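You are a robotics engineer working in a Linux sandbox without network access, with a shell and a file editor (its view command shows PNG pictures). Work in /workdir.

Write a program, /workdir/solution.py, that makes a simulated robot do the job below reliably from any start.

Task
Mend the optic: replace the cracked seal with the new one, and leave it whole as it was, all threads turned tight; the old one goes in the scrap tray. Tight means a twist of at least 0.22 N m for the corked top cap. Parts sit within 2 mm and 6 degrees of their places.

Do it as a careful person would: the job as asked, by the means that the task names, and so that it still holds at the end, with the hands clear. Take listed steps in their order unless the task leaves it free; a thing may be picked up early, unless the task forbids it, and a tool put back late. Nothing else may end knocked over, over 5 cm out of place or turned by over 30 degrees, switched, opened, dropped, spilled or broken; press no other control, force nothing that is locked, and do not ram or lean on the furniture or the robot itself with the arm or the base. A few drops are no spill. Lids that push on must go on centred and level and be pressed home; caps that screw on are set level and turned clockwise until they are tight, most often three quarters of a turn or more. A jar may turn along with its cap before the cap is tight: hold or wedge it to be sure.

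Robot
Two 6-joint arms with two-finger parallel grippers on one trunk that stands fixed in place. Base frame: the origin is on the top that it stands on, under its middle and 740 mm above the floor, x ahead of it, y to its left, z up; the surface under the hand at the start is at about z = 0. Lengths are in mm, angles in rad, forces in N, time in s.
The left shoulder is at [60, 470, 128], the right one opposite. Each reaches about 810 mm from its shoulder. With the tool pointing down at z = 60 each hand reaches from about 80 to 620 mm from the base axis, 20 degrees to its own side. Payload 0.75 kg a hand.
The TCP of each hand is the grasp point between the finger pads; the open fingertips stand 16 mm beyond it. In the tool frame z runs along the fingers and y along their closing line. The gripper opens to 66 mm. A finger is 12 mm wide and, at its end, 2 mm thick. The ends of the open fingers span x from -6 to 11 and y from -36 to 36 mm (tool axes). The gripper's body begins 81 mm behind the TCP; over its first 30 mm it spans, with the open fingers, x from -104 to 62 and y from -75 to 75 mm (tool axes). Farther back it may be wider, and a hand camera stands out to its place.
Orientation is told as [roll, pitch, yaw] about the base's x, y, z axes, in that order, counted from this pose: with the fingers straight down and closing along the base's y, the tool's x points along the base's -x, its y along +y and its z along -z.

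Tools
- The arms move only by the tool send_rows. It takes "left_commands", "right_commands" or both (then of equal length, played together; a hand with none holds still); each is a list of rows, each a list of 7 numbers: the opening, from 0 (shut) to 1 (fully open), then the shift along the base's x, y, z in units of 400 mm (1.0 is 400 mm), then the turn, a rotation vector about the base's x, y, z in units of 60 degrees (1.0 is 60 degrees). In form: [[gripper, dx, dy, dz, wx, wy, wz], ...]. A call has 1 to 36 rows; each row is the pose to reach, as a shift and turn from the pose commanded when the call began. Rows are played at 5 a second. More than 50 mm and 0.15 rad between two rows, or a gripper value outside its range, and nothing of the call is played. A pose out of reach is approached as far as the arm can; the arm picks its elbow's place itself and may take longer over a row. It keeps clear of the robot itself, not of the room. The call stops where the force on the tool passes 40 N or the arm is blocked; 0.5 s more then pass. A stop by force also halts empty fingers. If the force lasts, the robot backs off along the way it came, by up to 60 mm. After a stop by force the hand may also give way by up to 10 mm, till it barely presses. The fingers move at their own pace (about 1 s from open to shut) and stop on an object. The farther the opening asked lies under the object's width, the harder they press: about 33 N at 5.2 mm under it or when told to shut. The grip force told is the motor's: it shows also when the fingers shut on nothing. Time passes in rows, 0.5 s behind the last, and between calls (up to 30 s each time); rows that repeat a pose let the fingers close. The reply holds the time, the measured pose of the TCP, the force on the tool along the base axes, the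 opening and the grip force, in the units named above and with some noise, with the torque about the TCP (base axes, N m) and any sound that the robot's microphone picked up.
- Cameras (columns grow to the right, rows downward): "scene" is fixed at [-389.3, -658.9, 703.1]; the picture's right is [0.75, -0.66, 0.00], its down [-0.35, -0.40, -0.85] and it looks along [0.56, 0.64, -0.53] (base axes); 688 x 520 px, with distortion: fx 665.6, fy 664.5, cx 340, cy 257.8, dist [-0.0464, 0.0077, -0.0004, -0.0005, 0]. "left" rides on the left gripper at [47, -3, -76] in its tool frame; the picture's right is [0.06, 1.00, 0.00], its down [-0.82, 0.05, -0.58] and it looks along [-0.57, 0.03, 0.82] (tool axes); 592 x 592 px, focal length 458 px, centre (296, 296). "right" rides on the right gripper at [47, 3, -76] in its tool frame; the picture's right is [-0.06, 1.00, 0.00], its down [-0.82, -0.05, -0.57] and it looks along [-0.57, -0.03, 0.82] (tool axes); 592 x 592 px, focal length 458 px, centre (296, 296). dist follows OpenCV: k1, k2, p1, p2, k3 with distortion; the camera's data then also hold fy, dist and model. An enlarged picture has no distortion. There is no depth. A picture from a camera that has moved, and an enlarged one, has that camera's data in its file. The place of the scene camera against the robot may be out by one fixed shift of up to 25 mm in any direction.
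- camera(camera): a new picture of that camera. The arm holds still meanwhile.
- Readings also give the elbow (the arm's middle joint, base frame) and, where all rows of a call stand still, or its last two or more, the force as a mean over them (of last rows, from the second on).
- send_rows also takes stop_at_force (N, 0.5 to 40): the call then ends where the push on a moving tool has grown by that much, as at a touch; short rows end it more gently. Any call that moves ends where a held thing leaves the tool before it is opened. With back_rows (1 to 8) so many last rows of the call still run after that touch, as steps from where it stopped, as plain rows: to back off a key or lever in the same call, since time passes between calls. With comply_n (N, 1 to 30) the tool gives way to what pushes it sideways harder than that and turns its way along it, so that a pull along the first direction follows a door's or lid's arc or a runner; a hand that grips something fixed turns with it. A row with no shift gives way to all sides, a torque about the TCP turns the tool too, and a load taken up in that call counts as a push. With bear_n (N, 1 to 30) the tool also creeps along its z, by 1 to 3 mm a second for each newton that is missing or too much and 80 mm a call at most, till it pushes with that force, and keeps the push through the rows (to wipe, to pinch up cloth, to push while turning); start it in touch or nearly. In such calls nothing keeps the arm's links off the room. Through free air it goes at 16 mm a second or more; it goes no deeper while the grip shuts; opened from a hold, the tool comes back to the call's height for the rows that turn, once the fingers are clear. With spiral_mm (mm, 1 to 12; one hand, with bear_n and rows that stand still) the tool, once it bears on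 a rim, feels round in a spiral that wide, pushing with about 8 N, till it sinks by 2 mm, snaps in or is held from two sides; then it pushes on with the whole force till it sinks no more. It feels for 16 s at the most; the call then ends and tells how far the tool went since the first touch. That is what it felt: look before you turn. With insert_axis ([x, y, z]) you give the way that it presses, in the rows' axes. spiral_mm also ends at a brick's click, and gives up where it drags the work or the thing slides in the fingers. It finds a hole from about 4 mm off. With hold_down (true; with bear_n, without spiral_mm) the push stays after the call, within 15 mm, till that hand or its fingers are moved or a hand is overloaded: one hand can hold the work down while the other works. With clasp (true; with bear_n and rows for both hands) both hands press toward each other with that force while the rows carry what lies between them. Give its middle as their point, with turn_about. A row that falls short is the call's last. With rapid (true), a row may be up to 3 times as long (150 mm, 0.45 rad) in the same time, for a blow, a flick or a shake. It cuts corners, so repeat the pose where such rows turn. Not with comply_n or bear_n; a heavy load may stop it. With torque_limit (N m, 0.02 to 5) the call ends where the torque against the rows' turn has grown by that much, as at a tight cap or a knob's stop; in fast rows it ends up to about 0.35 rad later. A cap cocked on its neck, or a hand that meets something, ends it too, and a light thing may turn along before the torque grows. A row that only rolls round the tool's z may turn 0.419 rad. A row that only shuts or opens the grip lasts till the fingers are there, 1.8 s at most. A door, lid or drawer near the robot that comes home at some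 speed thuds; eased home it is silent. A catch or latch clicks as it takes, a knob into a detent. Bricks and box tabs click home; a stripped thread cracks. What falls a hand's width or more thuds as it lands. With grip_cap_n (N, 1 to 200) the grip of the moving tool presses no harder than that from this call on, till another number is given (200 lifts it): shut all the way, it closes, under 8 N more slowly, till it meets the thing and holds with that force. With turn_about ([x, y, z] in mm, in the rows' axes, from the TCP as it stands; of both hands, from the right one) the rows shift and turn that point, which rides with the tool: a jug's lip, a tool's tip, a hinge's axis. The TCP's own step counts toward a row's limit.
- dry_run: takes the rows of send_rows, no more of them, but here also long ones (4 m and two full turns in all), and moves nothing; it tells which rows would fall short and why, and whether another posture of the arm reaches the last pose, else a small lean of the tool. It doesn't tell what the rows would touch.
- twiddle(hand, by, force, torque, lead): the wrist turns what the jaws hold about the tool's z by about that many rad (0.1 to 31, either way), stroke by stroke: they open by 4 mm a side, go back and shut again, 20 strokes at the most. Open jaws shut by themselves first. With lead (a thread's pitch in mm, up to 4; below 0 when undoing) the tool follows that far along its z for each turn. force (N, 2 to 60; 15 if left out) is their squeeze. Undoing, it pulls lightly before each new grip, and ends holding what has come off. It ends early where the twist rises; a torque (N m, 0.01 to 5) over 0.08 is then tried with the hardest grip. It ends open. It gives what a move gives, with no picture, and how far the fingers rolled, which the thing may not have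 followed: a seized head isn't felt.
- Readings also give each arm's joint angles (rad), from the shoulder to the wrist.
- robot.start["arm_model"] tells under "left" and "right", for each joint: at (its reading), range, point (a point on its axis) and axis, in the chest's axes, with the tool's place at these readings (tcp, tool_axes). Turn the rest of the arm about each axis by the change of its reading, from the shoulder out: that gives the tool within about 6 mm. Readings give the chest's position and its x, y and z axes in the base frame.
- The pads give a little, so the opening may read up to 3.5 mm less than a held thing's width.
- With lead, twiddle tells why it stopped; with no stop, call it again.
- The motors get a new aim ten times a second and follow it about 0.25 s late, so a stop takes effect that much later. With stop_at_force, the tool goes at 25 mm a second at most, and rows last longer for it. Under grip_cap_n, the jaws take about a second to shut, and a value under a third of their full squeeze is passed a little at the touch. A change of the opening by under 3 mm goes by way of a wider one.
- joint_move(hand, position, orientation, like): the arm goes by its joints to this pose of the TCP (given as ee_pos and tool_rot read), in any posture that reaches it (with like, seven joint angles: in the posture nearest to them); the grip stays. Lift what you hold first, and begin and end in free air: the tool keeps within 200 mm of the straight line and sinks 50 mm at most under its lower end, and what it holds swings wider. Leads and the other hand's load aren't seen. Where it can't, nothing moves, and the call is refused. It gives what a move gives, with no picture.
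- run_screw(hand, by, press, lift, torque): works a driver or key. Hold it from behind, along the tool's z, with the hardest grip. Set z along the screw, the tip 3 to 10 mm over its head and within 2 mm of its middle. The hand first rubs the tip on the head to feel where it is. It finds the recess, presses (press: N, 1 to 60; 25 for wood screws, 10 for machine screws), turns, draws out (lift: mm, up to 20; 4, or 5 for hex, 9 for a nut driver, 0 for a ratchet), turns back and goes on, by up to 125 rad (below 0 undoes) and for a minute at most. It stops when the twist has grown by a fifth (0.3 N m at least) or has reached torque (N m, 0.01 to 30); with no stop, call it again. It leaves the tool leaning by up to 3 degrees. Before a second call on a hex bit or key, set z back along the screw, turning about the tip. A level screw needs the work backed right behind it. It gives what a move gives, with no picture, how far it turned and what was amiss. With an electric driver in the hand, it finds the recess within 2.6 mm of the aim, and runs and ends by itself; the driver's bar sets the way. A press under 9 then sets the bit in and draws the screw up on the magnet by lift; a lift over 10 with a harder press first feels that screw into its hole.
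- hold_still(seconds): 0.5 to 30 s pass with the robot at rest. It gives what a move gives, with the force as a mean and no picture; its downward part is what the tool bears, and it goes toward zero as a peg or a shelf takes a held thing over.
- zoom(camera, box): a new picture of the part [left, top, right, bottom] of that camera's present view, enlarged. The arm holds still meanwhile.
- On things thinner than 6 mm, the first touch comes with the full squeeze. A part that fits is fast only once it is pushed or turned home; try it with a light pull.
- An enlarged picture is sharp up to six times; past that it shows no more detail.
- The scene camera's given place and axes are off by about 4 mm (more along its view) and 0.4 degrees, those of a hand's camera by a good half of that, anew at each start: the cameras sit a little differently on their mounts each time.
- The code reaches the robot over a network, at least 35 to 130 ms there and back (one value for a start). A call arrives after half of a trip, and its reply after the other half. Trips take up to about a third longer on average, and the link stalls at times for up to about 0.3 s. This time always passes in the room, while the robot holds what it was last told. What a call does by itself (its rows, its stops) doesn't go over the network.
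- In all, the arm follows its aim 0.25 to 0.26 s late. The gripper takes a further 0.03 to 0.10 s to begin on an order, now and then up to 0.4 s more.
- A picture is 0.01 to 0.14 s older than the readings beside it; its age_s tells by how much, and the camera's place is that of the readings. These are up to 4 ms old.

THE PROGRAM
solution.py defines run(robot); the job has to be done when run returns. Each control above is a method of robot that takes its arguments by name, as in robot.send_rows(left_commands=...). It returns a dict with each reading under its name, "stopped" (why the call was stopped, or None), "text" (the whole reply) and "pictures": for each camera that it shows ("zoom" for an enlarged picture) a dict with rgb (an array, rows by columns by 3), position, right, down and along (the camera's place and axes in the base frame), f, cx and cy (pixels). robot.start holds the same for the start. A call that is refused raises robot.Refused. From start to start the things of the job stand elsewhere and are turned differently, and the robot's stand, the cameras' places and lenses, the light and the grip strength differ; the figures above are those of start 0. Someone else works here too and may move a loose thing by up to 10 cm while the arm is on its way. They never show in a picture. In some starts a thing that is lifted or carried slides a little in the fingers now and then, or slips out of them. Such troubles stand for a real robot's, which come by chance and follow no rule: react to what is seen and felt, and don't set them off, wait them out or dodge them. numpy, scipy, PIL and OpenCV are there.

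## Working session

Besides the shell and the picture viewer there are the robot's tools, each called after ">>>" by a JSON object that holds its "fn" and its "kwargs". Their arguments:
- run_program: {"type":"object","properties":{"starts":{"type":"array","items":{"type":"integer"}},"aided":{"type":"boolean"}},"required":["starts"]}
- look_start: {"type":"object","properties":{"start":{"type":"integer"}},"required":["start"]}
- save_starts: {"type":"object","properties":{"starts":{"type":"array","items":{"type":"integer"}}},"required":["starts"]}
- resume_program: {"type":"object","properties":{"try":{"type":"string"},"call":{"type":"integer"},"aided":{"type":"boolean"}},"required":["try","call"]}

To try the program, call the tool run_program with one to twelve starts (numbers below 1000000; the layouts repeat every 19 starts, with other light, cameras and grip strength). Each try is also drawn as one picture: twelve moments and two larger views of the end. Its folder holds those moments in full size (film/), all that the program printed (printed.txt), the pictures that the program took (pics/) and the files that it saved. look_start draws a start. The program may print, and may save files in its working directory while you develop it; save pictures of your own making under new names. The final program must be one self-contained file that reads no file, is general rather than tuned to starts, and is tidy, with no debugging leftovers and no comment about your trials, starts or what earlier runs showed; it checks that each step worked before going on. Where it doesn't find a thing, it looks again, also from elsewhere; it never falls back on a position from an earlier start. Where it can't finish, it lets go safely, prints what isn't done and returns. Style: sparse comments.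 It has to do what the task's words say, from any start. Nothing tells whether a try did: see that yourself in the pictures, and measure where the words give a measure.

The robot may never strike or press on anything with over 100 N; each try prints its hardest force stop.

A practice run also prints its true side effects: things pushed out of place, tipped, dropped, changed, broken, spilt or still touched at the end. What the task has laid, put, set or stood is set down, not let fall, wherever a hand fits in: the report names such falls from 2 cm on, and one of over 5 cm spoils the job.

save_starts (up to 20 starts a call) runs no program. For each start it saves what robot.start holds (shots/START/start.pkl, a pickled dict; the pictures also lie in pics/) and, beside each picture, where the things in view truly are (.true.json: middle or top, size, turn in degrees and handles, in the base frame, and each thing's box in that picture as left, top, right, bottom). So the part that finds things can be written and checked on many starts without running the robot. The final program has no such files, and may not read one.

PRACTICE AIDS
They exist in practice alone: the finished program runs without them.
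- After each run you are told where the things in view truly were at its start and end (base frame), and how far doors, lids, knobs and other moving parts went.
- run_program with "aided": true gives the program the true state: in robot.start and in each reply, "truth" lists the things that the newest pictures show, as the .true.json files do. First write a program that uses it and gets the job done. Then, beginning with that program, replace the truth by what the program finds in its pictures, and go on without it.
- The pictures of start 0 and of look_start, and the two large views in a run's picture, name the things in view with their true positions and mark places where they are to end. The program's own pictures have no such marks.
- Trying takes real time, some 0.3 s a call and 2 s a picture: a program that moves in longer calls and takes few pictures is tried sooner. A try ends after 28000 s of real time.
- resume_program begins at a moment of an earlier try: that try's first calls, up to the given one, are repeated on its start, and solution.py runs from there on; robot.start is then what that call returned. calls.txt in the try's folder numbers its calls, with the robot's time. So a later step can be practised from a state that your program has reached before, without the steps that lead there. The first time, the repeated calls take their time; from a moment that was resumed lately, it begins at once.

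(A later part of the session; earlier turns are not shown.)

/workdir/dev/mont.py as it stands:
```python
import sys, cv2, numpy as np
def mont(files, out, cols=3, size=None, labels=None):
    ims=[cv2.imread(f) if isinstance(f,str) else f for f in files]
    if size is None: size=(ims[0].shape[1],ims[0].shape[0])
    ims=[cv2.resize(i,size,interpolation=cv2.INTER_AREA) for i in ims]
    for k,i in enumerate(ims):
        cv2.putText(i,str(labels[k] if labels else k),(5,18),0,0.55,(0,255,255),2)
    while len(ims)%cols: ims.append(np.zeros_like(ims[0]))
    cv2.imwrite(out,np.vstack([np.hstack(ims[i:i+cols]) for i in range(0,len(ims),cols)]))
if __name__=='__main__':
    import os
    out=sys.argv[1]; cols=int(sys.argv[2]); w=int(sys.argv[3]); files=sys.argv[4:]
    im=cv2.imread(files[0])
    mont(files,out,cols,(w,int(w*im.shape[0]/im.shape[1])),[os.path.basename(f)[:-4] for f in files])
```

View /workdir/dev/m1.png

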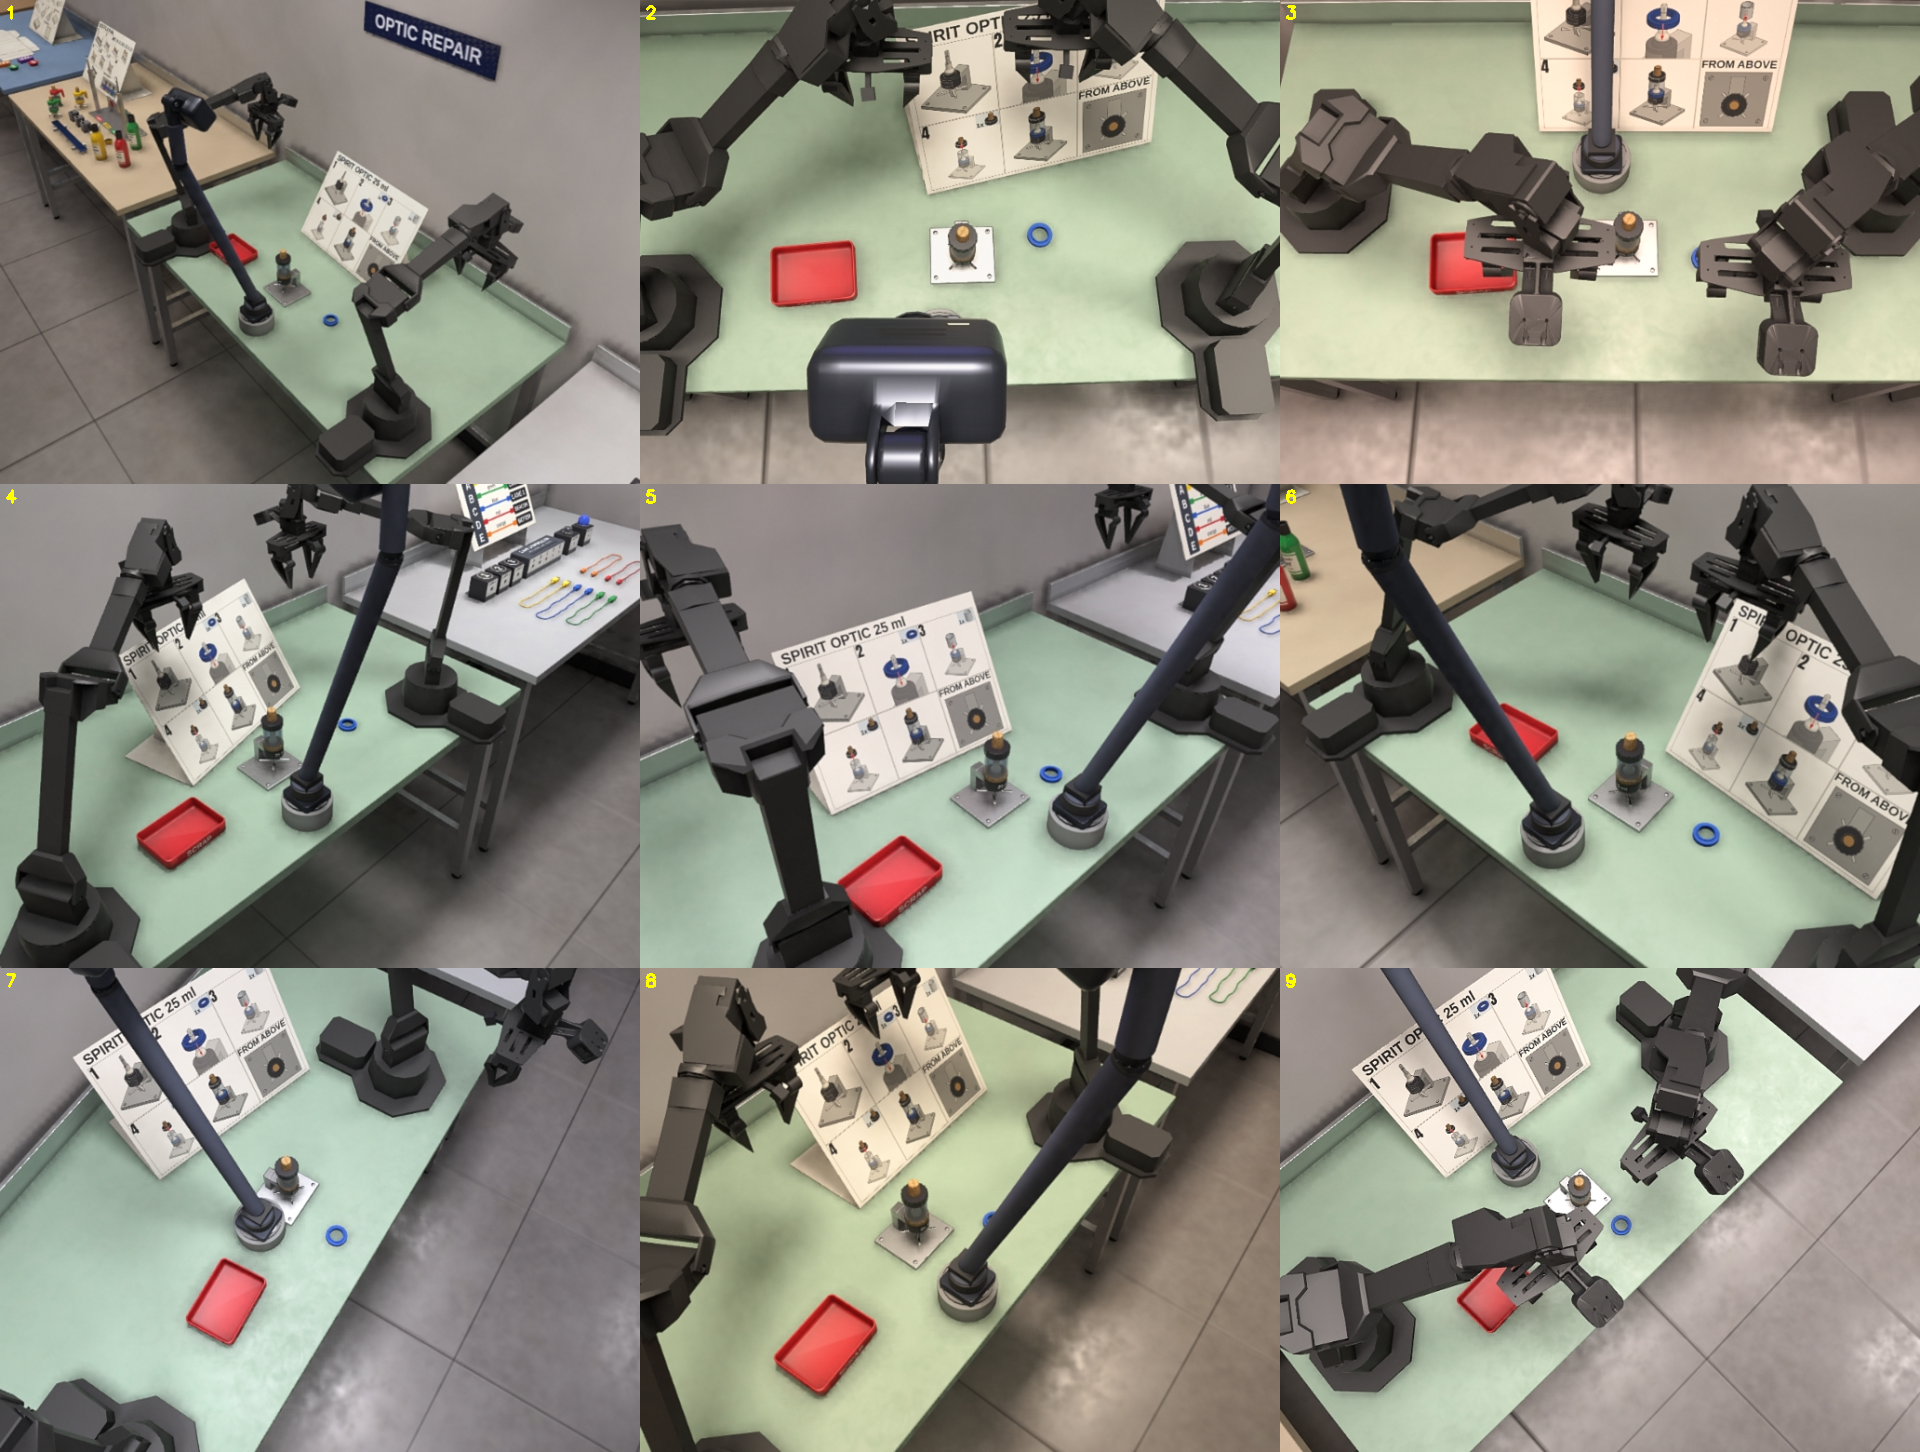

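View /workdir/dev/m2.png

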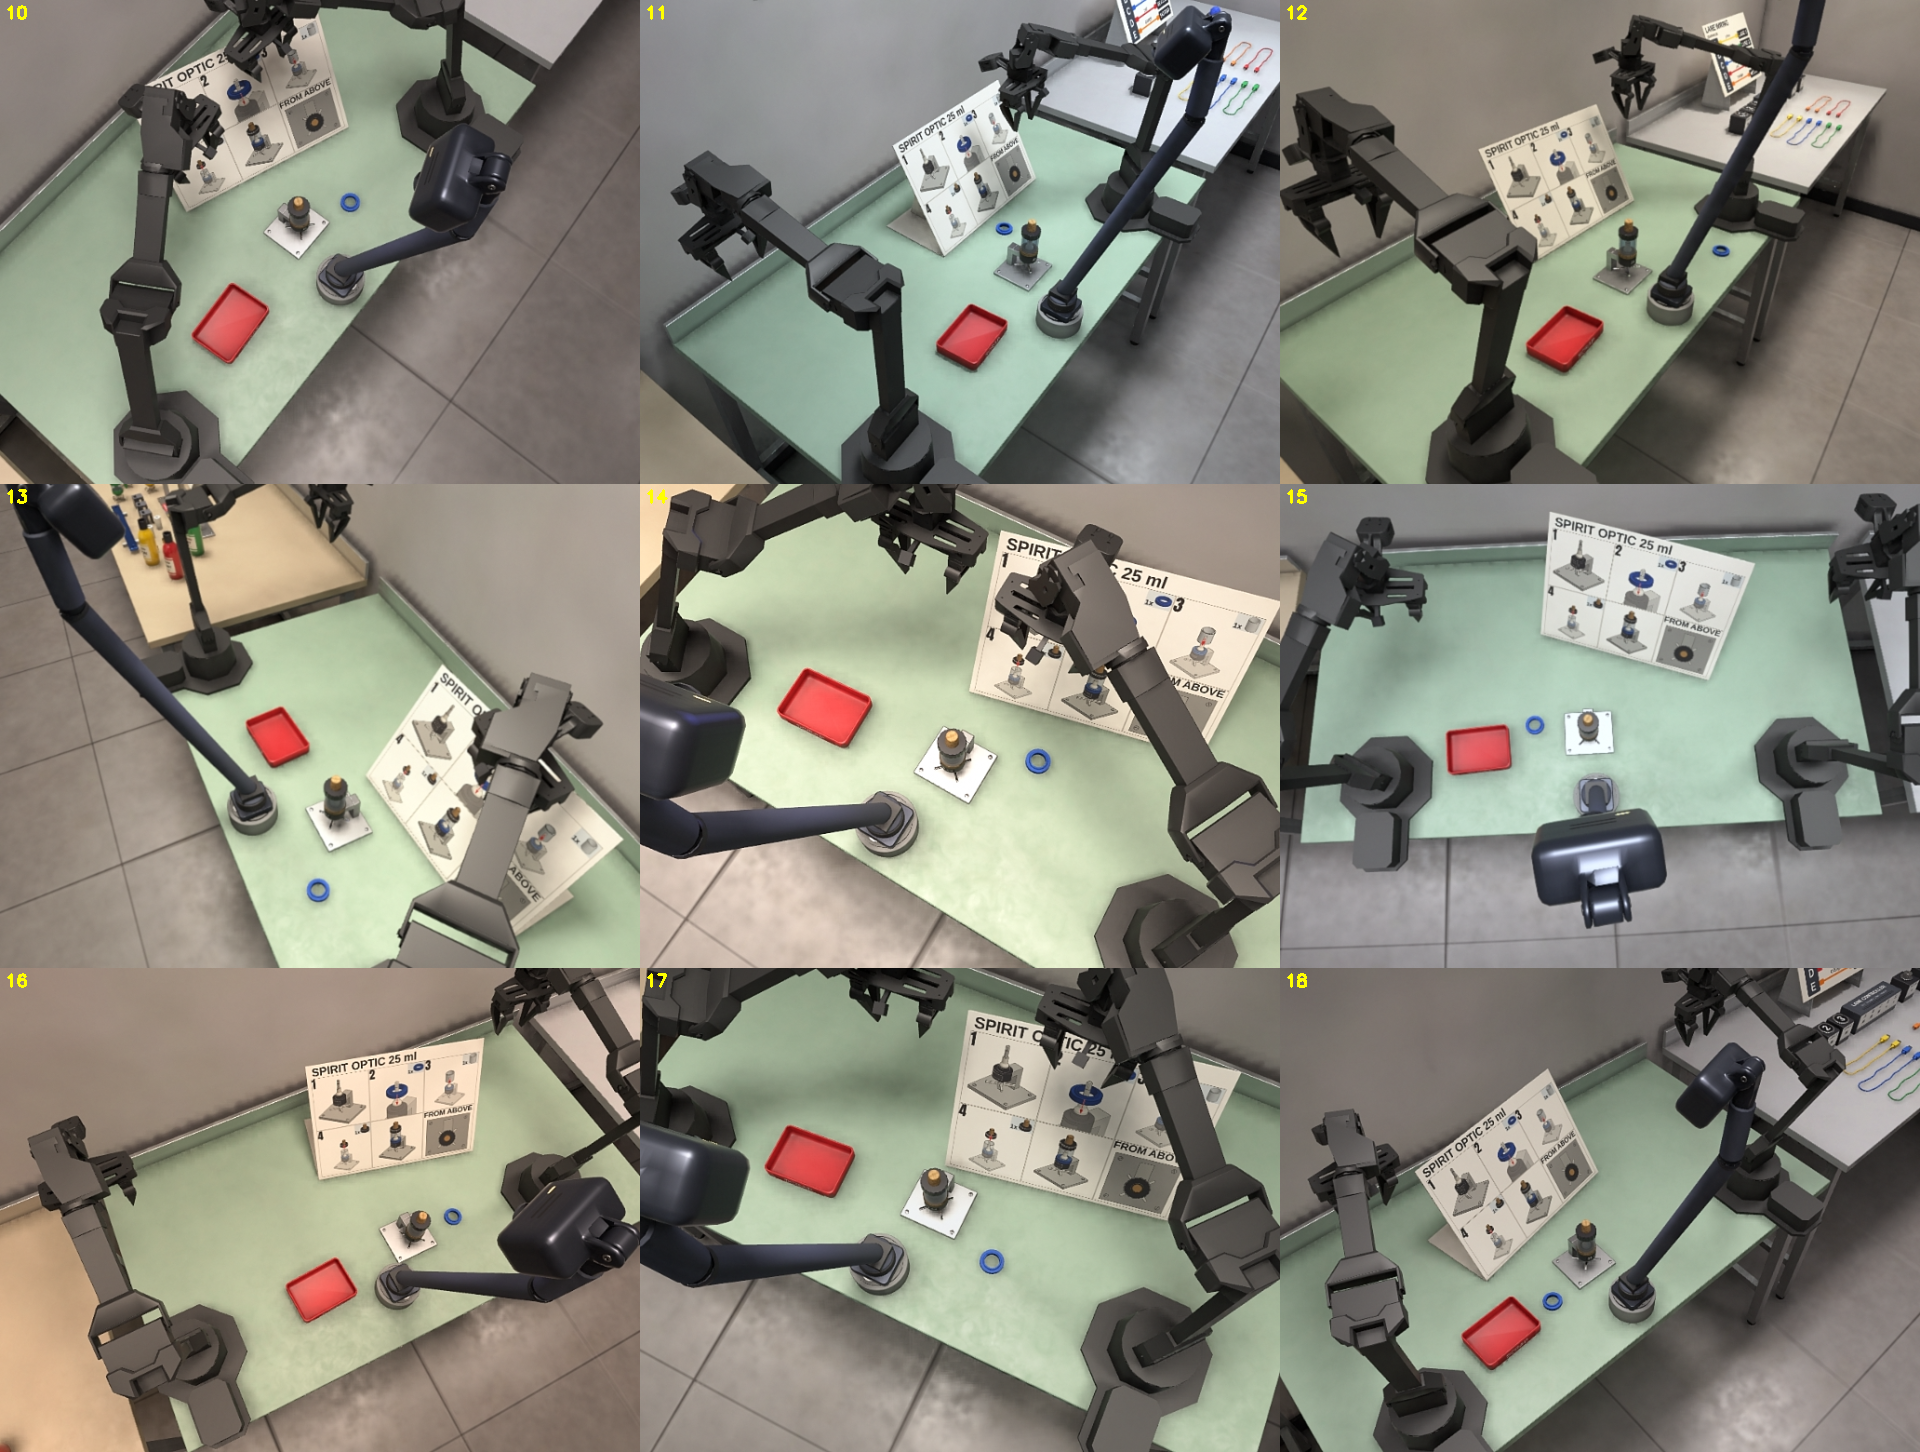

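```bash
cd /workdir; python3 -c "
import pickle, numpy as np
for s in range(19):
    d=pickle.load(open(f'shots/{s}/start.pkl','rb'))
    p=d['pictures']['scene']
    print(s,d['left_ee_pos'],d['left_tool_rot'],d['right_ee_pos'],d['right_tool_rot'],p['rgb'].shape,p['f'],d['pictures']['left']['f'],d['pictures']['left']['rgb'].shape, d['arm_model']['left']['point'][1], d['chest position'])
"
cat > solution.py <<'E'
def run(robot):
    print([m for m in dir(robot) if not m.startswith('_')])
    r=robot.zoom(camera='scene', box=[320,40,530,230])
    print(r['text'])
    print({k:v for k,v in r['pictures']['zoom'].items() if k!='rgb'}, r['pictures']['zoom']['rgb'].shape)
    robot.zoom(camera='scene', box=[380,240,490,340])
    robot.zoom(camera='scene', box=[320,80,420,160])
    robot.zoom(camera='scene', box=[390,80,490,160])
    robot.zoom(camera='scene', box=[440,140,530,210])
    robot.zoom(camera='scene', box=[460,245,510,290])
E
```

```text
0 [277.6, 85.5, 310.3] [0.01, 0.005, 0.0] [256.6, -135.9, 309.8] [-0.011, 0.005, 0.0] (520, 688, 3) 665.6 458.4 (592, 592, 3) [60.0, 470.0, 0.0] [-0.1, 0.0, 128.0]
1 [319.4, 395.5, 312.3] [0.002, 0.005, -0.002] [300.3, -470.3, 326.4] [0.0, 0.007, 0.0] (520, 688, 3) 665.6 458.4 (592, 592, 3) [60.0, 470.0, 0.0] [0.0, -0.1, 127.9]
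2 [282.1, 69.0, 309.7] [0.011, 0.005, 0.0] [310.3, -172.0, 310.6] [-0.009, 0.007, 0.001] (520, 688, 3) 665.6 458.4 (592, 592, 3) [60.0, 470.0, 0.0] [-0.1, 0.1, 127.9]
3 [309.4, 173.3, 310.2] [0.01, 0.007, 0.0] [282.0, -68.7, 309.3] [-0.012, 0.009, 0.0] (520, 688, 3) 665.6 458.4 (592, 592, 3) [60.0, 470.0, 0.0] [0.1, -0.1, 128.0]
4 [281.7, 72.2, 310.0] [0.01, 0.005, 0.0] [309.5, -281.9, 311.5] [-0.007, 0.007, 0.0] (520, 688, 3) 665.6 458.4 (592, 592, 3) [60.0, 470.0, 0.0] [-0.1, -0.1, 128.0]
5 [358.5, 428.5, 311.3] [0.004, 0.009, 0.0] [300.3, -470.3, 325.9] [0.0, 0.007, 0.0] (520, 688, 3) 607.7 458.4 (592, 592, 3) [60.0, 470.0, 0.0] [-0.1, -0.0, 128.0]
6 [272.1, 101.8, 309.9] [0.011, 0.005, -0.002] [258.8, -130.9, 309.8] [-0.012, 0.005, 0.002] (520, 688, 3) 652.1 458.4 (592, 592, 3) [60.0, 470.0, 0.0] [0.1, -0.1, 128.0]
7 [273.2, 363.2, 311.5] [0.003, 0.007, -0.002] [300.6, -469.7, 326.2] [0.002, 0.007, 0.002] (520, 688, 3) 605.9 458.4 (592, 592, 3) [60.0, 470.0, 0.0] [-0.2, -0.0, 128.0]
8 [273.1, 98.5, 310.0] [0.011, 0.005, -0.002] [307.3, -177.3, 311.3] [-0.007, 0.005, 0.002] (520, 688, 3) 621.8 458.4 (592, 592, 3) [60.0, 470.0, 0.0] [0.1, -0.0, 128.1]
9 [259.8, 129.4, 309.9] [0.011, 0.005, 0.0] [268.4, -108.7, 309.9] [-0.01, 0.006, 0.002] (520, 688, 3) 532.0 458.4 (592, 592, 3) [60.0, 470.0, 0.0] [0.0, 0.3, 128.0]
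10 [283.1, 64.7, 309.6] [0.009, 0.007, 0.0] [311.7, -169.1, 309.9] [-0.01, 0.007, 0.002] (520, 688, 3) 665.6 458.4 (592, 592, 3) [60.0, 470.0, 0.0] [0.2, 0.2, 128.2]
11 [396.9, 470.5, 306.2] [0.0, 0.01, -0.002] [270.4, -229.3, 310.8] [-0.008, 0.005, 0.003] (520, 688, 3) 665.6 458.4 (592, 592, 3) [60.0, 470.0, 0.0] [0.2, -0.2, 128.1]
12 [300.3, 469.8, 326.4] [0.0, 0.007, 0.002] [299.6, -292.0, 312.0] [-0.004, 0.007, 0.002] (520, 688, 3) 534.4 458.4 (592, 592, 3) [60.0, 470.0, 0.0] [0.2, -0.1, 128.0]
13 [396.8, 469.9, 306.1] [0.003, 0.009, 0.002] [285.4, -306.5, 311.7] [-0.005, 0.007, 0.002] (520, 688, 3) 547.6 458.4 (592, 592, 3) [60.0, 470.0, 0.0] [-0.1, 0.2, 128.0]
14 [280.1, 75.5, 309.7] [0.01, 0.007, -0.002] [257.2, -133.0, 310.8] [-0.009, 0.005, 0.002] (520, 688, 3) 660.3 458.4 (592, 592, 3) [60.0, 470.0, 0.0] [-0.0, 0.1, 127.9]
15 [302.5, 342.9, 311.7] [0.003, 0.007, 0.0] [300.5, -470.0, 326.4] [-0.002, 0.007, -0.003] (520, 688, 3) 517.6 458.4 (592, 592, 3) [60.0, 470.0, 0.0] [0.0, 0.1, 128.2]
16 [300.7, 470.1, 325.8] [-0.002, 0.009, -0.002] [363.1, -445.2, 311.9] [-0.003, 0.007, -0.002] (520, 688, 3) 509.4 458.4 (592, 592, 3) [60.0, 470.0, 0.0] [-0.1, -0.0, 128.0]
17 [280.2, 76.9, 309.2] [0.01, 0.007, -0.002] [298.4, -191.1, 339.7] [-0.007, 0.006, 0.003] (520, 688, 3) 630.8 458.4 (592, 592, 3) [60.0, 470.0, 0.0] [-0.1, -0.1, 127.9]
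18 [335.8, 365.4, 311.6] [0.002, 0.007, 0.0] [300.5, -470.1, 326.2] [-0.002, 0.007, -0.002] (520, 688, 3) 665.6 458.4 (592, 592, 3) [60.0, 470.0, 0.0] [-0.0, -0.0, 128.0]
```

>>> {"fn": "run_program", "kwargs": {"starts": [16], "aided": true}}

```text
start 16: the program ran to its end; ended at 0 s after 6 calls; force stops 0; side effects: none; picture: runs/002_start16/film.png
truly, at the start (base frame, mm): seal middle [98.0, -219.0, 6.0], turned 141.0 degrees; sight tube middle [90.0, -90.0, 99.0], turned -90.0 degrees; corked top cap middle [90.0, -90.0, 140.0], turned -90.0 degrees; cracked seal middle [90.0, -90.0, 76.0], turned -90.0 degrees; scrap tray top [70.0, 160.0, 4.0], turned -86.0 degrees; leaflet middle [379.0, -187.0, 133.0], turned -103.0 degrees
truly, at the end (base frame, mm): seal middle [98.0, -219.0, 6.0], turned 141.0 degrees; sight tube middle [90.0, -90.0, 99.0], turned -90.0 degrees; corked top cap middle [90.0, -90.0, 140.0], turned -90.0 degrees; cracked seal middle [90.0, -90.0, 76.0], turned -90.0 degrees; scrap tray top [70.0, 160.0, 4.0], turned -86.0 degrees; leaflet middle [379.0, -187.0, 133.0], turned -103.0 degrees
['Refused', 'start']
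2.67 times; it has an f, cx and cy of its own
{'position': array([-173.3,  293. , 1107.7]), 'right': array([-0.4339, -0.9009,  0.    ]), 'down': array([-0.826 ,  0.3978, -0.3993]), 'along': array([ 0.3598, -0.1733, -0.9168]), 'f': 1358.2, 'cx': 113.5, 'cy': 590.2, 'age_s': 0.049} (516, 688, 3)
```

```bash
cd /workdir; ls -R runs/002_start16; cat runs/002_start16/calls.txt; python3 dev/mont.py dev/m.png 3 660 runs/002_start16/pics/*zoom.png
```

```text
runs/002_start16:
calls.txt
film
film.png
pics
printed.txt
solution.py

runs/002_start16/film:
00_0s.png
01_0s.png
02_0s.png
03_0s.png
04_0s.png
05_0s.png
06_0s.png
07_0s.png
08_0s.png
09_0s.png
10_0s.png
11_0s.png

runs/002_start16/pics:
000_left.json
000_left.png
000_right.json
000_right.png
000_scene.json
000_scene.png
001_zoom.json
001_zoom.png
002_zoom.json
002_zoom.png
003_zoom.json
003_zoom.png
004_zoom.json
004_zoom.png
005_zoom.json
005_zoom.png
006_zoom.json
006_zoom.png
1 0.1 s zoom
2 0.1 s zoom
3 0.2 s zoom
4 0.2 s zoom
5 0.3 s zoom
6 0.4 s zoom
```

View /workdir/dev/m.png

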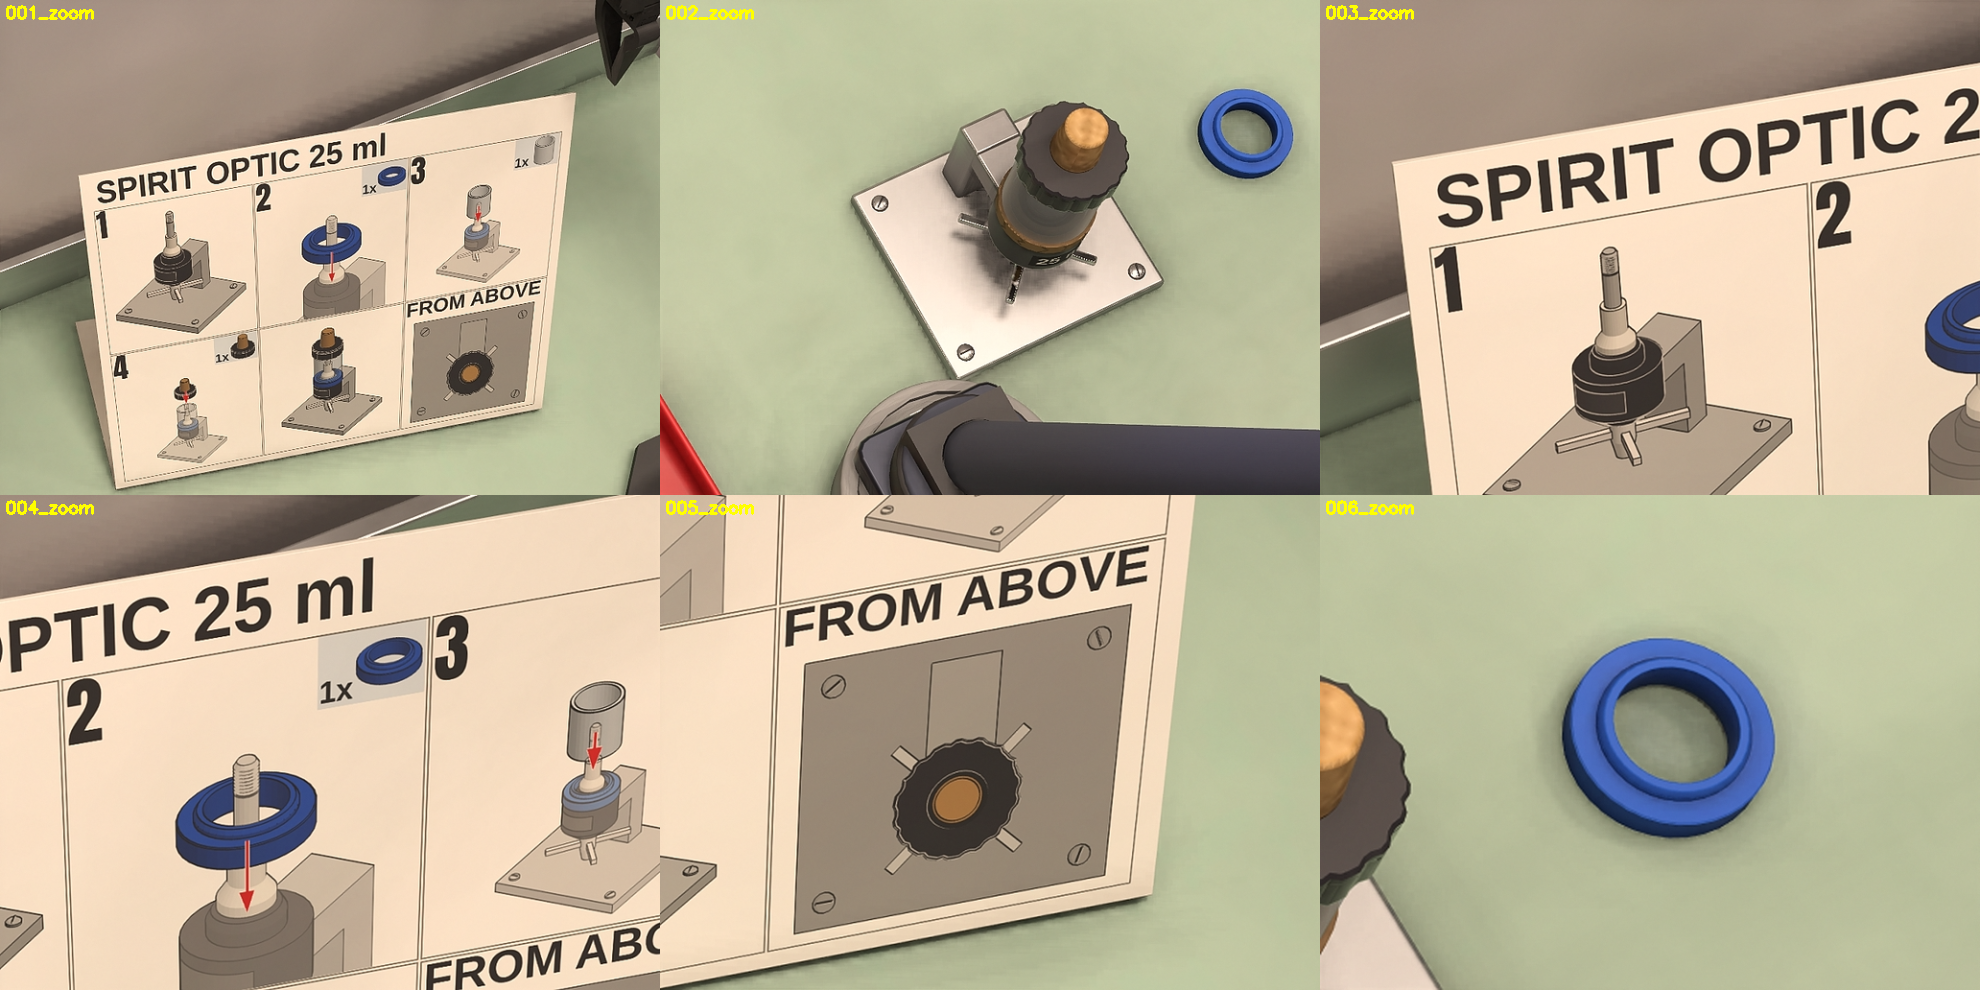

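```bash
cd /workdir; cat > dev/lib0.py <<'E'
import numpy as np, cv2, pickle, time
from scipy.spatial.transform import Rotation as Rot
np.set_printoptions(precision=2, suppress=True, linewidth=160)
R0=np.diag([-1.,1,-1])
def rotm(rpy): return Rot.from_euler('xyz',rpy).as_matrix()@R0
def rpy(R): return Rot.from_matrix(R@R0).as_euler('xyz')
def rv(v): return Rot.from_rotvec(v).as_matrix()
def lg(R): return Rot.from_matrix(R).as_rotvec()
class B:
    def __init__(s,robot):
        s.r=robot; s.last=dict(robot.start); s.grip={'left':1.,'right':1.}; s.log=[]
    def up(s,r):
        s.last.update(r); return r
    def pose(s,h): return np.array(s.last[h+'_ee_pos']), rotm(s.last[h+'_tool_rot'])
    def rows(s,h,dp,dw,step=30,astep=.12,hold=0,grip=None):
        g=s.grip[h] if grip is None else grip
        s.grip[h]=g
        n=int(max(1,np.ceil(np.linalg.norm(dp)/step),np.ceil(np.linalg.norm(dw)/astep)))
        rows=[[g,*(np.array(dp)*k/n/400),*(np.array(dw)*k/n/(np.pi/3))] for k in range(1,n+1)]
        rows+= [rows[-1]]*hold
        return [[float(x) for x in r] for r in rows]
    def rel(s,h,dp,dw=(0,0,0),step=30,astep=.12,hold=0,grip=None,**kw):
        return s.up(s.r.send_rows(**{h+'_commands':s.rows(h,dp,dw,step,astep,hold,grip)},**kw))
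    def go(s,h,p,R,**kw):
        p0,Rr=s.pose(h)
        r=s.rel(h,np.array(p)-p0,lg(R@Rr.T),**kw)
        p1,R1=s.pose(h)
        print('go',h,np.array(p),'err',p1-p,np.degrees(lg(R1@R.T)),'F',s.last[h+'_wrist_force'],r['stopped'],'t',r['time'])
        return r
    def cam(s,c,tag=None):
        r=s.r.camera(camera=c); s.log.append((tag,{k:v for k,v in s.last.items() if k!='pictures'},r)); return r
    def truth(s,r=None):
        r=r or s.last
        return r.get('truth')
    def save(s,n='log.pkl'):
        pickle.dump(s.log,open(n,'wb'))
E
cat > dev/e1.py <<'E'
def run(robot):
    b=B(robot)
    print(robot.start['truth'])
    o=np.array([140,-40,0.])
    r=b.go('right',[200,-100,330],rotm([0,0,0]))
    print(r['text']); print(r.keys(), r['pictures'].keys())
    b.go('left',[250,300,330],rotm([0,0,0]))
    for i in range(3):
        b.go('right',o+[0,0,230],rotm([0,0,0]))
    r=b.cam('right'); print(r.keys(), r['text'])
    for i in range(3):
        b.go('right',o+[0,0,190],rotm([0,0,0]))
    r=b.cam('right')
    r=robot.dry_run(left_commands=b.rows('left',[-100,-200,-200],[0,0,0])); print(r)
    # side view with left
    Rl=rv([0,0,-np.pi/2])@rv([0,-.9,0])@R0
    r=robot.joint_move(hand='left',position=[140,100,130],orientation=[float(x) for x in rpy(Rl)]); b.up(r); print(r['text'])
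    b.cam('left')
    robot.zoom(camera='left',box=[146,146,446,446])
    b.cam('scene')
    b.save()
E
cat dev/lib0.py dev/e1.py > solution.py
```

```text
(no output)
```

>>> {"fn": "run_program", "kwargs": {"starts": [12], "aided": true}}

```text
start 12: the program ran to its end; ended at 13 s after 15 calls; force stops 0; side effects: none; picture: runs/003_start12/film.png
truly, at the start (base frame, mm): seal middle [3.0, -271.0, 6.0], turned -155.0 degrees; sight tube middle [140.0, -40.0, 99.0], turned -90.0 degrees; corked top cap middle [140.0, -40.0, 140.0], turned -90.0 degrees; cracked seal middle [140.0, -40.0, 76.0], turned -90.0 degrees; scrap tray top [120.0, 210.0, 4.0], turned -86.0 degrees; leaflet middle [434.0, -154.0, 133.0], turned -94.0 degrees
truly, at the end (base frame, mm): seal middle [3.0, -271.0, 6.0], turned -155.0 degrees; sight tube middle [140.0, -40.0, 99.0], turned -90.0 degrees; corked top cap middle [140.0, -40.0, 140.0], turned -90.0 degrees; cracked seal middle [140.0, -40.0, 76.0], turned -90.0 degrees; scrap tray top [120.0, 210.0, 4.0], turned -86.0 degrees; scrap tray middle [120.0, 210.0, 14.0], turned -86.0 degrees; leaflet middle [434.0, -154.0, 133.0], turned -94.0 degrees
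n', 'chest axes', 'truth', 'pictures']) dict_keys([])
go left [250 300 330] err [-1.4  1.1 -1.7] [0.29 0.29 0.06] F [-3.7, 4.2, -4.7] None t 4.0
go right [140. -40. 230.] err [-1.8  1.5  4. ] [ 0.52 -0.4   0.17] F [0.6, 1.4, 4.0] None t 5.6
go right [140. -40. 230.] err [-3.  -0.1 -1.6] [-0.29  0.11  0.11] F [-0.2, 2.2, 3.5] None t 6.4
go right [140. -40. 230.] err [-0.1 -0.3 -2. ] [-0.29  0.23 -0.11] F [-0.4, 3.3, 4.0] None t 7.2
dict_keys(['stopped', 'text', 'taken', 'truth', 'pictures']) taken
go right [140. -40. 190.] err [ 1.  -0.1 -3.6] [-0.4   0.23 -0.11] F [-0.2, 4.7, 3.9] None t 8.4
go right [140. -40. 190.] err [ 1.4 -0.4 -5.8] [-0.63  0.11 -0.06] F [1.9, 7.9, 3.0] None t 9.3
go right [140. -40. 190.] err [ 1.2 -1.5 -5.6] [-0.8   0.23 -0.11] F [-0.1, -2.6, -6.1] None t 10.1
{'stopped': None, 'text': 'every row is in reach', 'every row is in reach': '', 'truth': [{'name': 'seal', 'centre': [3.0, -271.0, 6.0], 'size': [43.0, 41.0, 11.0], 'yaw': -155.0, 'tilt': 0, 'foot_top_z': [0.0, 11.0]}, {'name': 'sight tube', 'centre': [140.0, -40.0, 99.0], 'size': [40.0, 40.0, 42.0], 'yaw': -90.0, 'tilt': 0, 'foot_top_z': [78.0, 120.0]}, {'name': 'corked top cap', 'centre': [140.0, -40.0, 140.0], 'size': [45.0, 45.0, 40.0], 'yaw': -90.0, 'tilt': 0, 'foot_top_z': [120.0, 160.0]}, {'name': 'cracked seal', 'centre': [140.0, -40.0, 76.0], 'size': [43.0, 41.0, 11.0], 'yaw': -90.0, 'tilt': 0, 'foot_top_z': [70.0, 81.0]}, {'name': 'scrap tray', 'top': [120.0, 210.0, 4.0], 'size': [124.0, 84.0], 'yaw': -86.0}, {'name': 'scrap tray', 'centre': [120.0, 210.0, 14.0], 'size': [140.0, 100.0, 28.0], 'yaw': -86.0, 'tilt': 0, 'foot_top_z': [0.0, 28.0]}, {'name': 'leaflet', 'centre': [434.0, -154.0, 133.0], 'size': [420.0, 193.0, 265.0], 'yaw': -94.0, 'tilt': 0, 'foot_top_z': [0.0, 265.0]}],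 'pictures': {}}
time: 12.8
left_ee_pos: [140.9, 100.0, 130.7]
left_tool_rot: [-0.004, -0.901, -1.571]
left_wrist_force: [1.3, -0.3, 2.7]
left_moment: [0.04, 0.13, -0.2]
left_width: 66.0
left_finger_force: 0.0
left_joint angles: [1.204, -0.236, 0.0, 2.445, 1.351, 0.295, -1.576]
left_elbow: [59.5, 479.3, 434.6]
right_ee_pos: [140.3, -41.0, 185.5]
right_tool_rot: [-0.012, 0.0, 0.0]
right_wrist_force: [0.6, -0.6, -2.8]
right_moment: [-0.03, 0.06, 0.03]
right_width: 66.2
right_finger_force: 0.1
right_joint angles: [1.388, 0.276, 0.0, 1.344, -0.002, 1.532, 1.388]
right_elbow: [84.5, -333.5, 400.3]
chest position: [0.2, -0.1, 128.0]
chest axes: [[1.0, 0.0, 0.0], [0.0, 1.0, 0.0], [0.0, 0.0, 1.0]]
```

```bash
cd /workdir; ls runs/003_start12 runs/003_start12/pics; head -c 4500 runs/003_start12/printed.txt | tail -c 3400; python3 dev/mont.py dev/m.png 3 592 $(ls runs/003_start12/pics/*.png | grep -v 000_)
```

```text
runs/003_start12:
calls.txt
film
film.png
log.pkl
pics
printed.txt
solution.py

runs/003_start12/pics:
000_left.json
000_left.png
000_right.json
000_right.png
000_scene.json
000_scene.png
007_right.json
007_right.png
011_right.json
011_right.png
015_left.json
015_left.png
016_zoom.json
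016_zoom.png
017_scene.json
017_scene.png
, 1.583, 0.0, 1.901, 0.002]
left_elbow: [17.5, 471.3, 429.0]
right_ee_pos: [201.7, -101.5, 330.4]
right_tool_rot: [0.0, -0.009, -0.002]
right_wrist_force: [-4.4, -10.4, -8.7]
right_moment: [0.21, -0.06, 0.05]
right_width: 66.2
right_finger_force: 0.0
right_joint angles: [1.208, 0.206, 0.0, 0.951, -0.007, 1.983, 1.206]
right_elbow: [102.4, -360.7, 406.7]
right joints allow a turn about the tool's z of: [1.745, -4.189]
chest position: [0.2, -0.1, 128.0]
chest axes: [[1.0, 0.0, 0.0], [0.0, 1.0, 0.0], [0.0, 0.0, 1.0]]
dict_keys(['stopped', 'text', 'time', 'left_ee_pos', 'left_tool_rot', 'left_wrist_force', 'left_moment', 'left_width', 'left_finger_force', 'left_joint angles', 'left_elbow', 'right_ee_pos', 'right_tool_rot', 'right_wrist_force', 'right_moment', 'right_width', 'right_finger_force', 'right_joint angles', 'right_elbow', "right joints allow a turn about the tool's z of", 'chest position', 'chest axes', 'truth', 'pictures']) dict_keys([])
go left [250 300 330] err [-1.4  1.1 -1.7] [0.29 0.29 0.06] F [-3.7, 4.2, -4.7] None t 4.0
go right [140. -40. 230.] err [-1.8  1.5  4. ] [ 0.52 -0.4   0.17] F [0.6, 1.4, 4.0] None t 5.6
go right [140. -40. 230.] err [-3.  -0.1 -1.6] [-0.29  0.11  0.11] F [-0.2, 2.2, 3.5] None t 6.4
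go right [140. -40. 230.] err [-0.1 -0.3 -2. ] [-0.29  0.23 -0.11] F [-0.4, 3.3, 4.0] None t 7.2
dict_keys(['stopped', 'text', 'taken', 'truth', 'pictures']) taken
go right [140. -40. 190.] err [ 1.  -0.1 -3.6] [-0.4   0.23 -0.11] F [-0.2, 4.7, 3.9] None t 8.4
go right [140. -40. 190.] err [ 1.4 -0.4 -5.8] [-0.63  0.11 -0.06] F [1.9, 7.9, 3.0] None t 9.3
go right [140. -40. 190.] err [ 1.2 -1.5 -5.6] [-0.8   0.23 -0.11] F [-0.1, -2.6, -6.1] None t 10.1
{'stopped': None, 'text': 'every row is in reach', 'every row is in reach': '', 'truth': [{'name': 'seal', 'centre': [3.0, -271.0, 6.0], 'size': [43.0, 41.0, 11.0], 'yaw': -155.0, 'tilt': 0, 'foot_top_z': [0.0, 11.0]}, {'name': 'sight tube', 'centre': [140.0, -40.0, 99.0], 'size': [40.0, 40.0, 42.0], 'yaw': -90.0, 'tilt': 0, 'foot_top_z': [78.0, 120.0]}, {'name': 'corked top cap', 'centre': [140.0, -40.0, 140.0], 'size': [45.0, 45.0, 40.0], 'yaw': -90.0, 'tilt': 0, 'foot_top_z': [120.0, 160.0]}, {'name': 'cracked seal', 'centre': [140.0, -40.0, 76.0], 'size': [43.0, 41.0, 11.0], 'yaw': -90.0, 'tilt': 0, 'foot_top_z': [70.0, 81.0]}, {'name': 'scrap tray', 'top': [120.0, 210.0, 4.0], 'size': [124.0, 84.0], 'yaw': -86.0}, {'name': 'scrap tray', 'centre': [120.0, 210.0, 14.0], 'size': [140.0, 100.0, 28.0], 'yaw': -86.0, 'tilt': 0, 'foot_top_z': [0.0, 28.0]}, {'name': 'leaflet', 'centre': [434.0, -154.0, 133.0], 'size': [420.0, 193.0, 265.0], 'yaw': -94.0, 'tilt': 0, 'foot_top_z': [0.0, 265.0]}], 'pictures': {}}
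time: 12.8
left_ee_pos: [140.9, 100.0, 130.7]
left_tool_rot: [-0.004, -0.901, -1.571]
left_wrist_force: [1.3, -0.3, 2.7]
left_moment: [0.04, 0.13, -0.2]
left_width: 66.0
left_finger_force: 0.0
left_joint angles: [1.204, -0.236, 0.0, 2.445, 1.351, 0.295, -1.576]
left_elbow: [59.5, 479.3, 434.6]
right_ee_pos: [140.3, -41.0, 185.5]
right_tool_rot: [-0.012, 0.0, 0.0]
right_wrist_force: [0.6, -0.6, -2.8]
right_moment: [-0.03, 0.06, 0.03]
right_width: 66.2
right_finger_force: 0.1
right_joint angles: [1.388, 0.276, 0.0, 1.344, -0.002, 1.532, 1.388]
right_elbow: [84.5, -333.5, 400.3]
chest position: [0.2, -0.1, 128.0]
chest axes: [[1.0, 0.0, 0.0], [0.0, 1.0, 0.0], [0.0, 0.0, 1
```

View /workdir/dev/m.png

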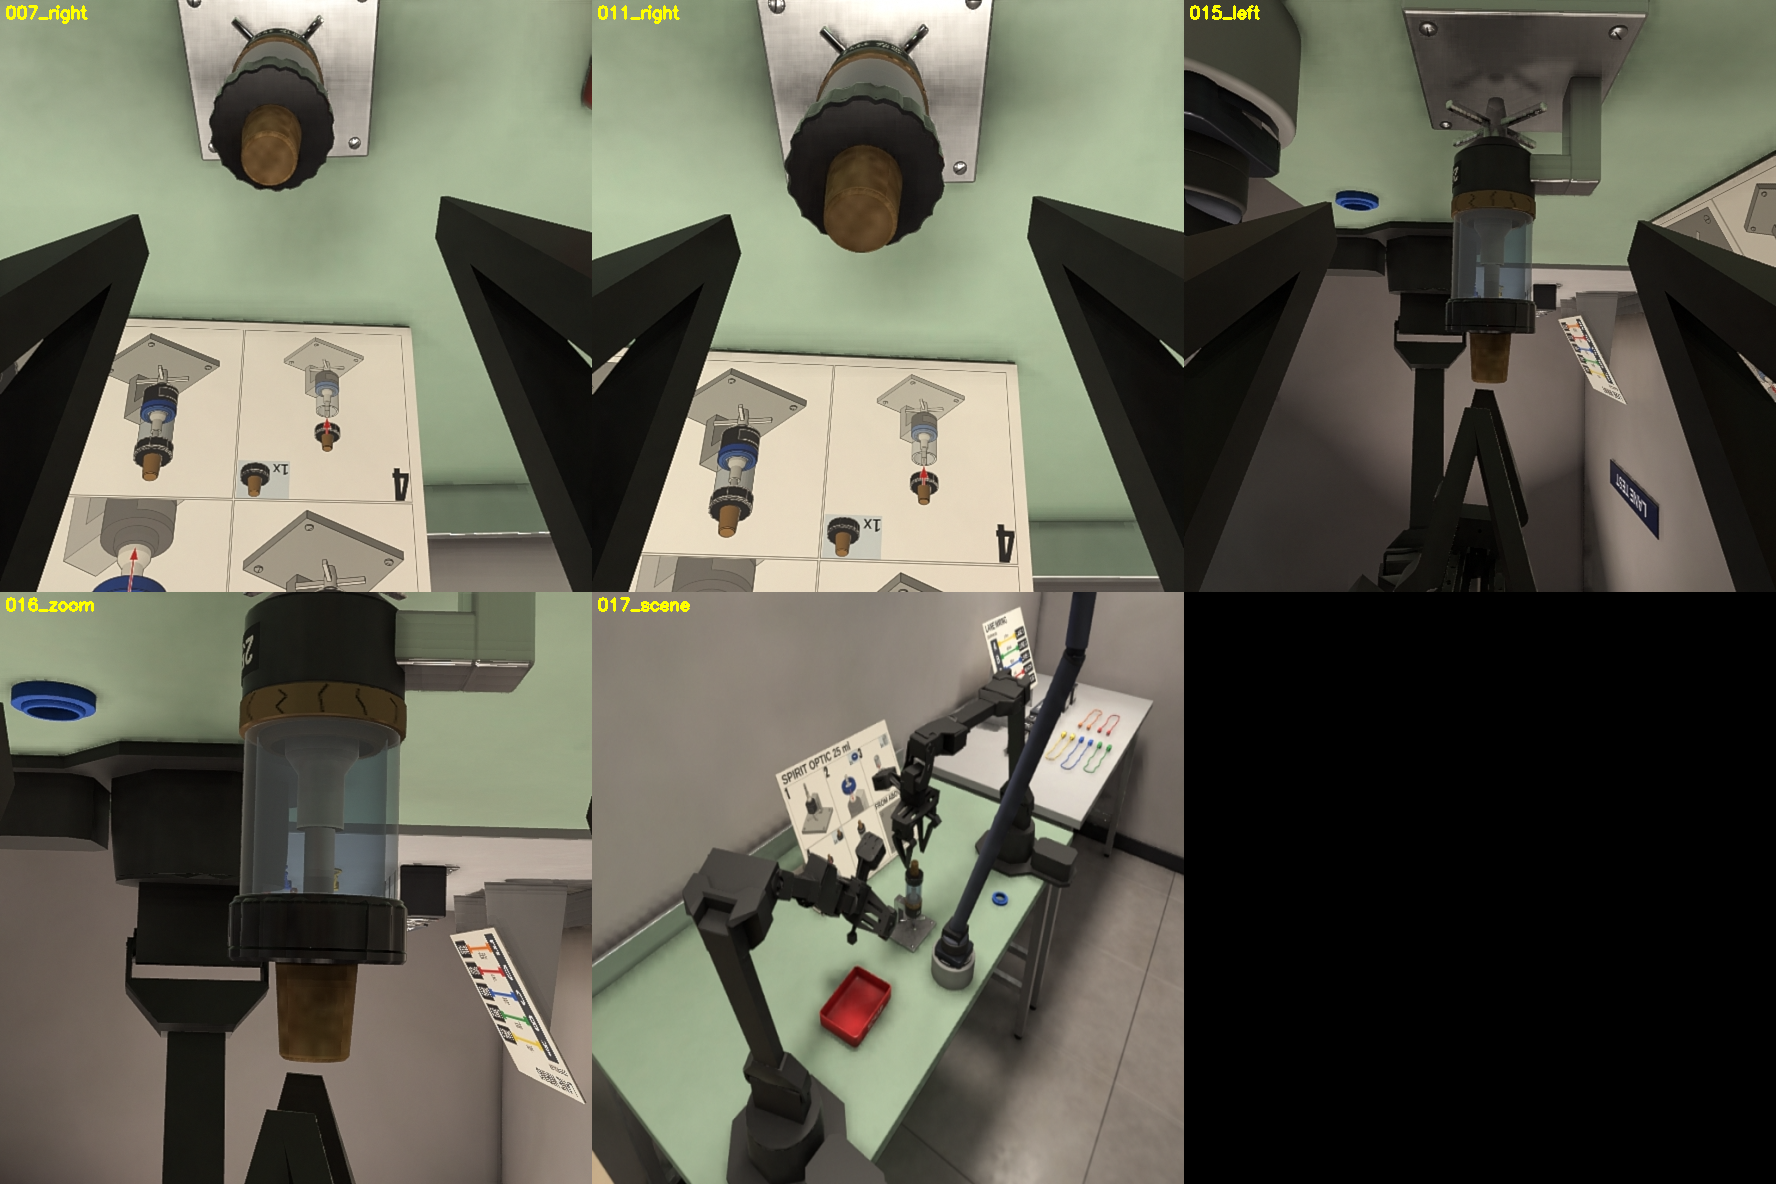

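```bash
cd /workdir; cat > dev/e2.py <<'E'
def proj(c,P):
    d=np.array(P)-c['position']; z=d@c['along']
    return np.array([c['cx']+c['f']*(d@c['right'])/z, c['cy']+c['f']*(d@c['down'])/z])
def run(robot):
    b=B(robot)
    o=[t for t in robot.start['truth'] if t['name']=='sight tube'][0]['centre']
    c=robot.start['pictures']['scene']
    u=proj(c,[o[0],o[1],60]); s=c['f']*110/np.linalg.norm(np.array(o)-c['position'])
    r=robot.zoom(camera='scene',box=[u[0]-s*1.32,u[1]-s,u[0]+s*1.32,u[1]+s]); print(r['text'])
    b.log.append(('z',o,r)); b.save()
E
cat dev/lib0.py dev/e2.py > solution.py
```

```text
(no output)
```

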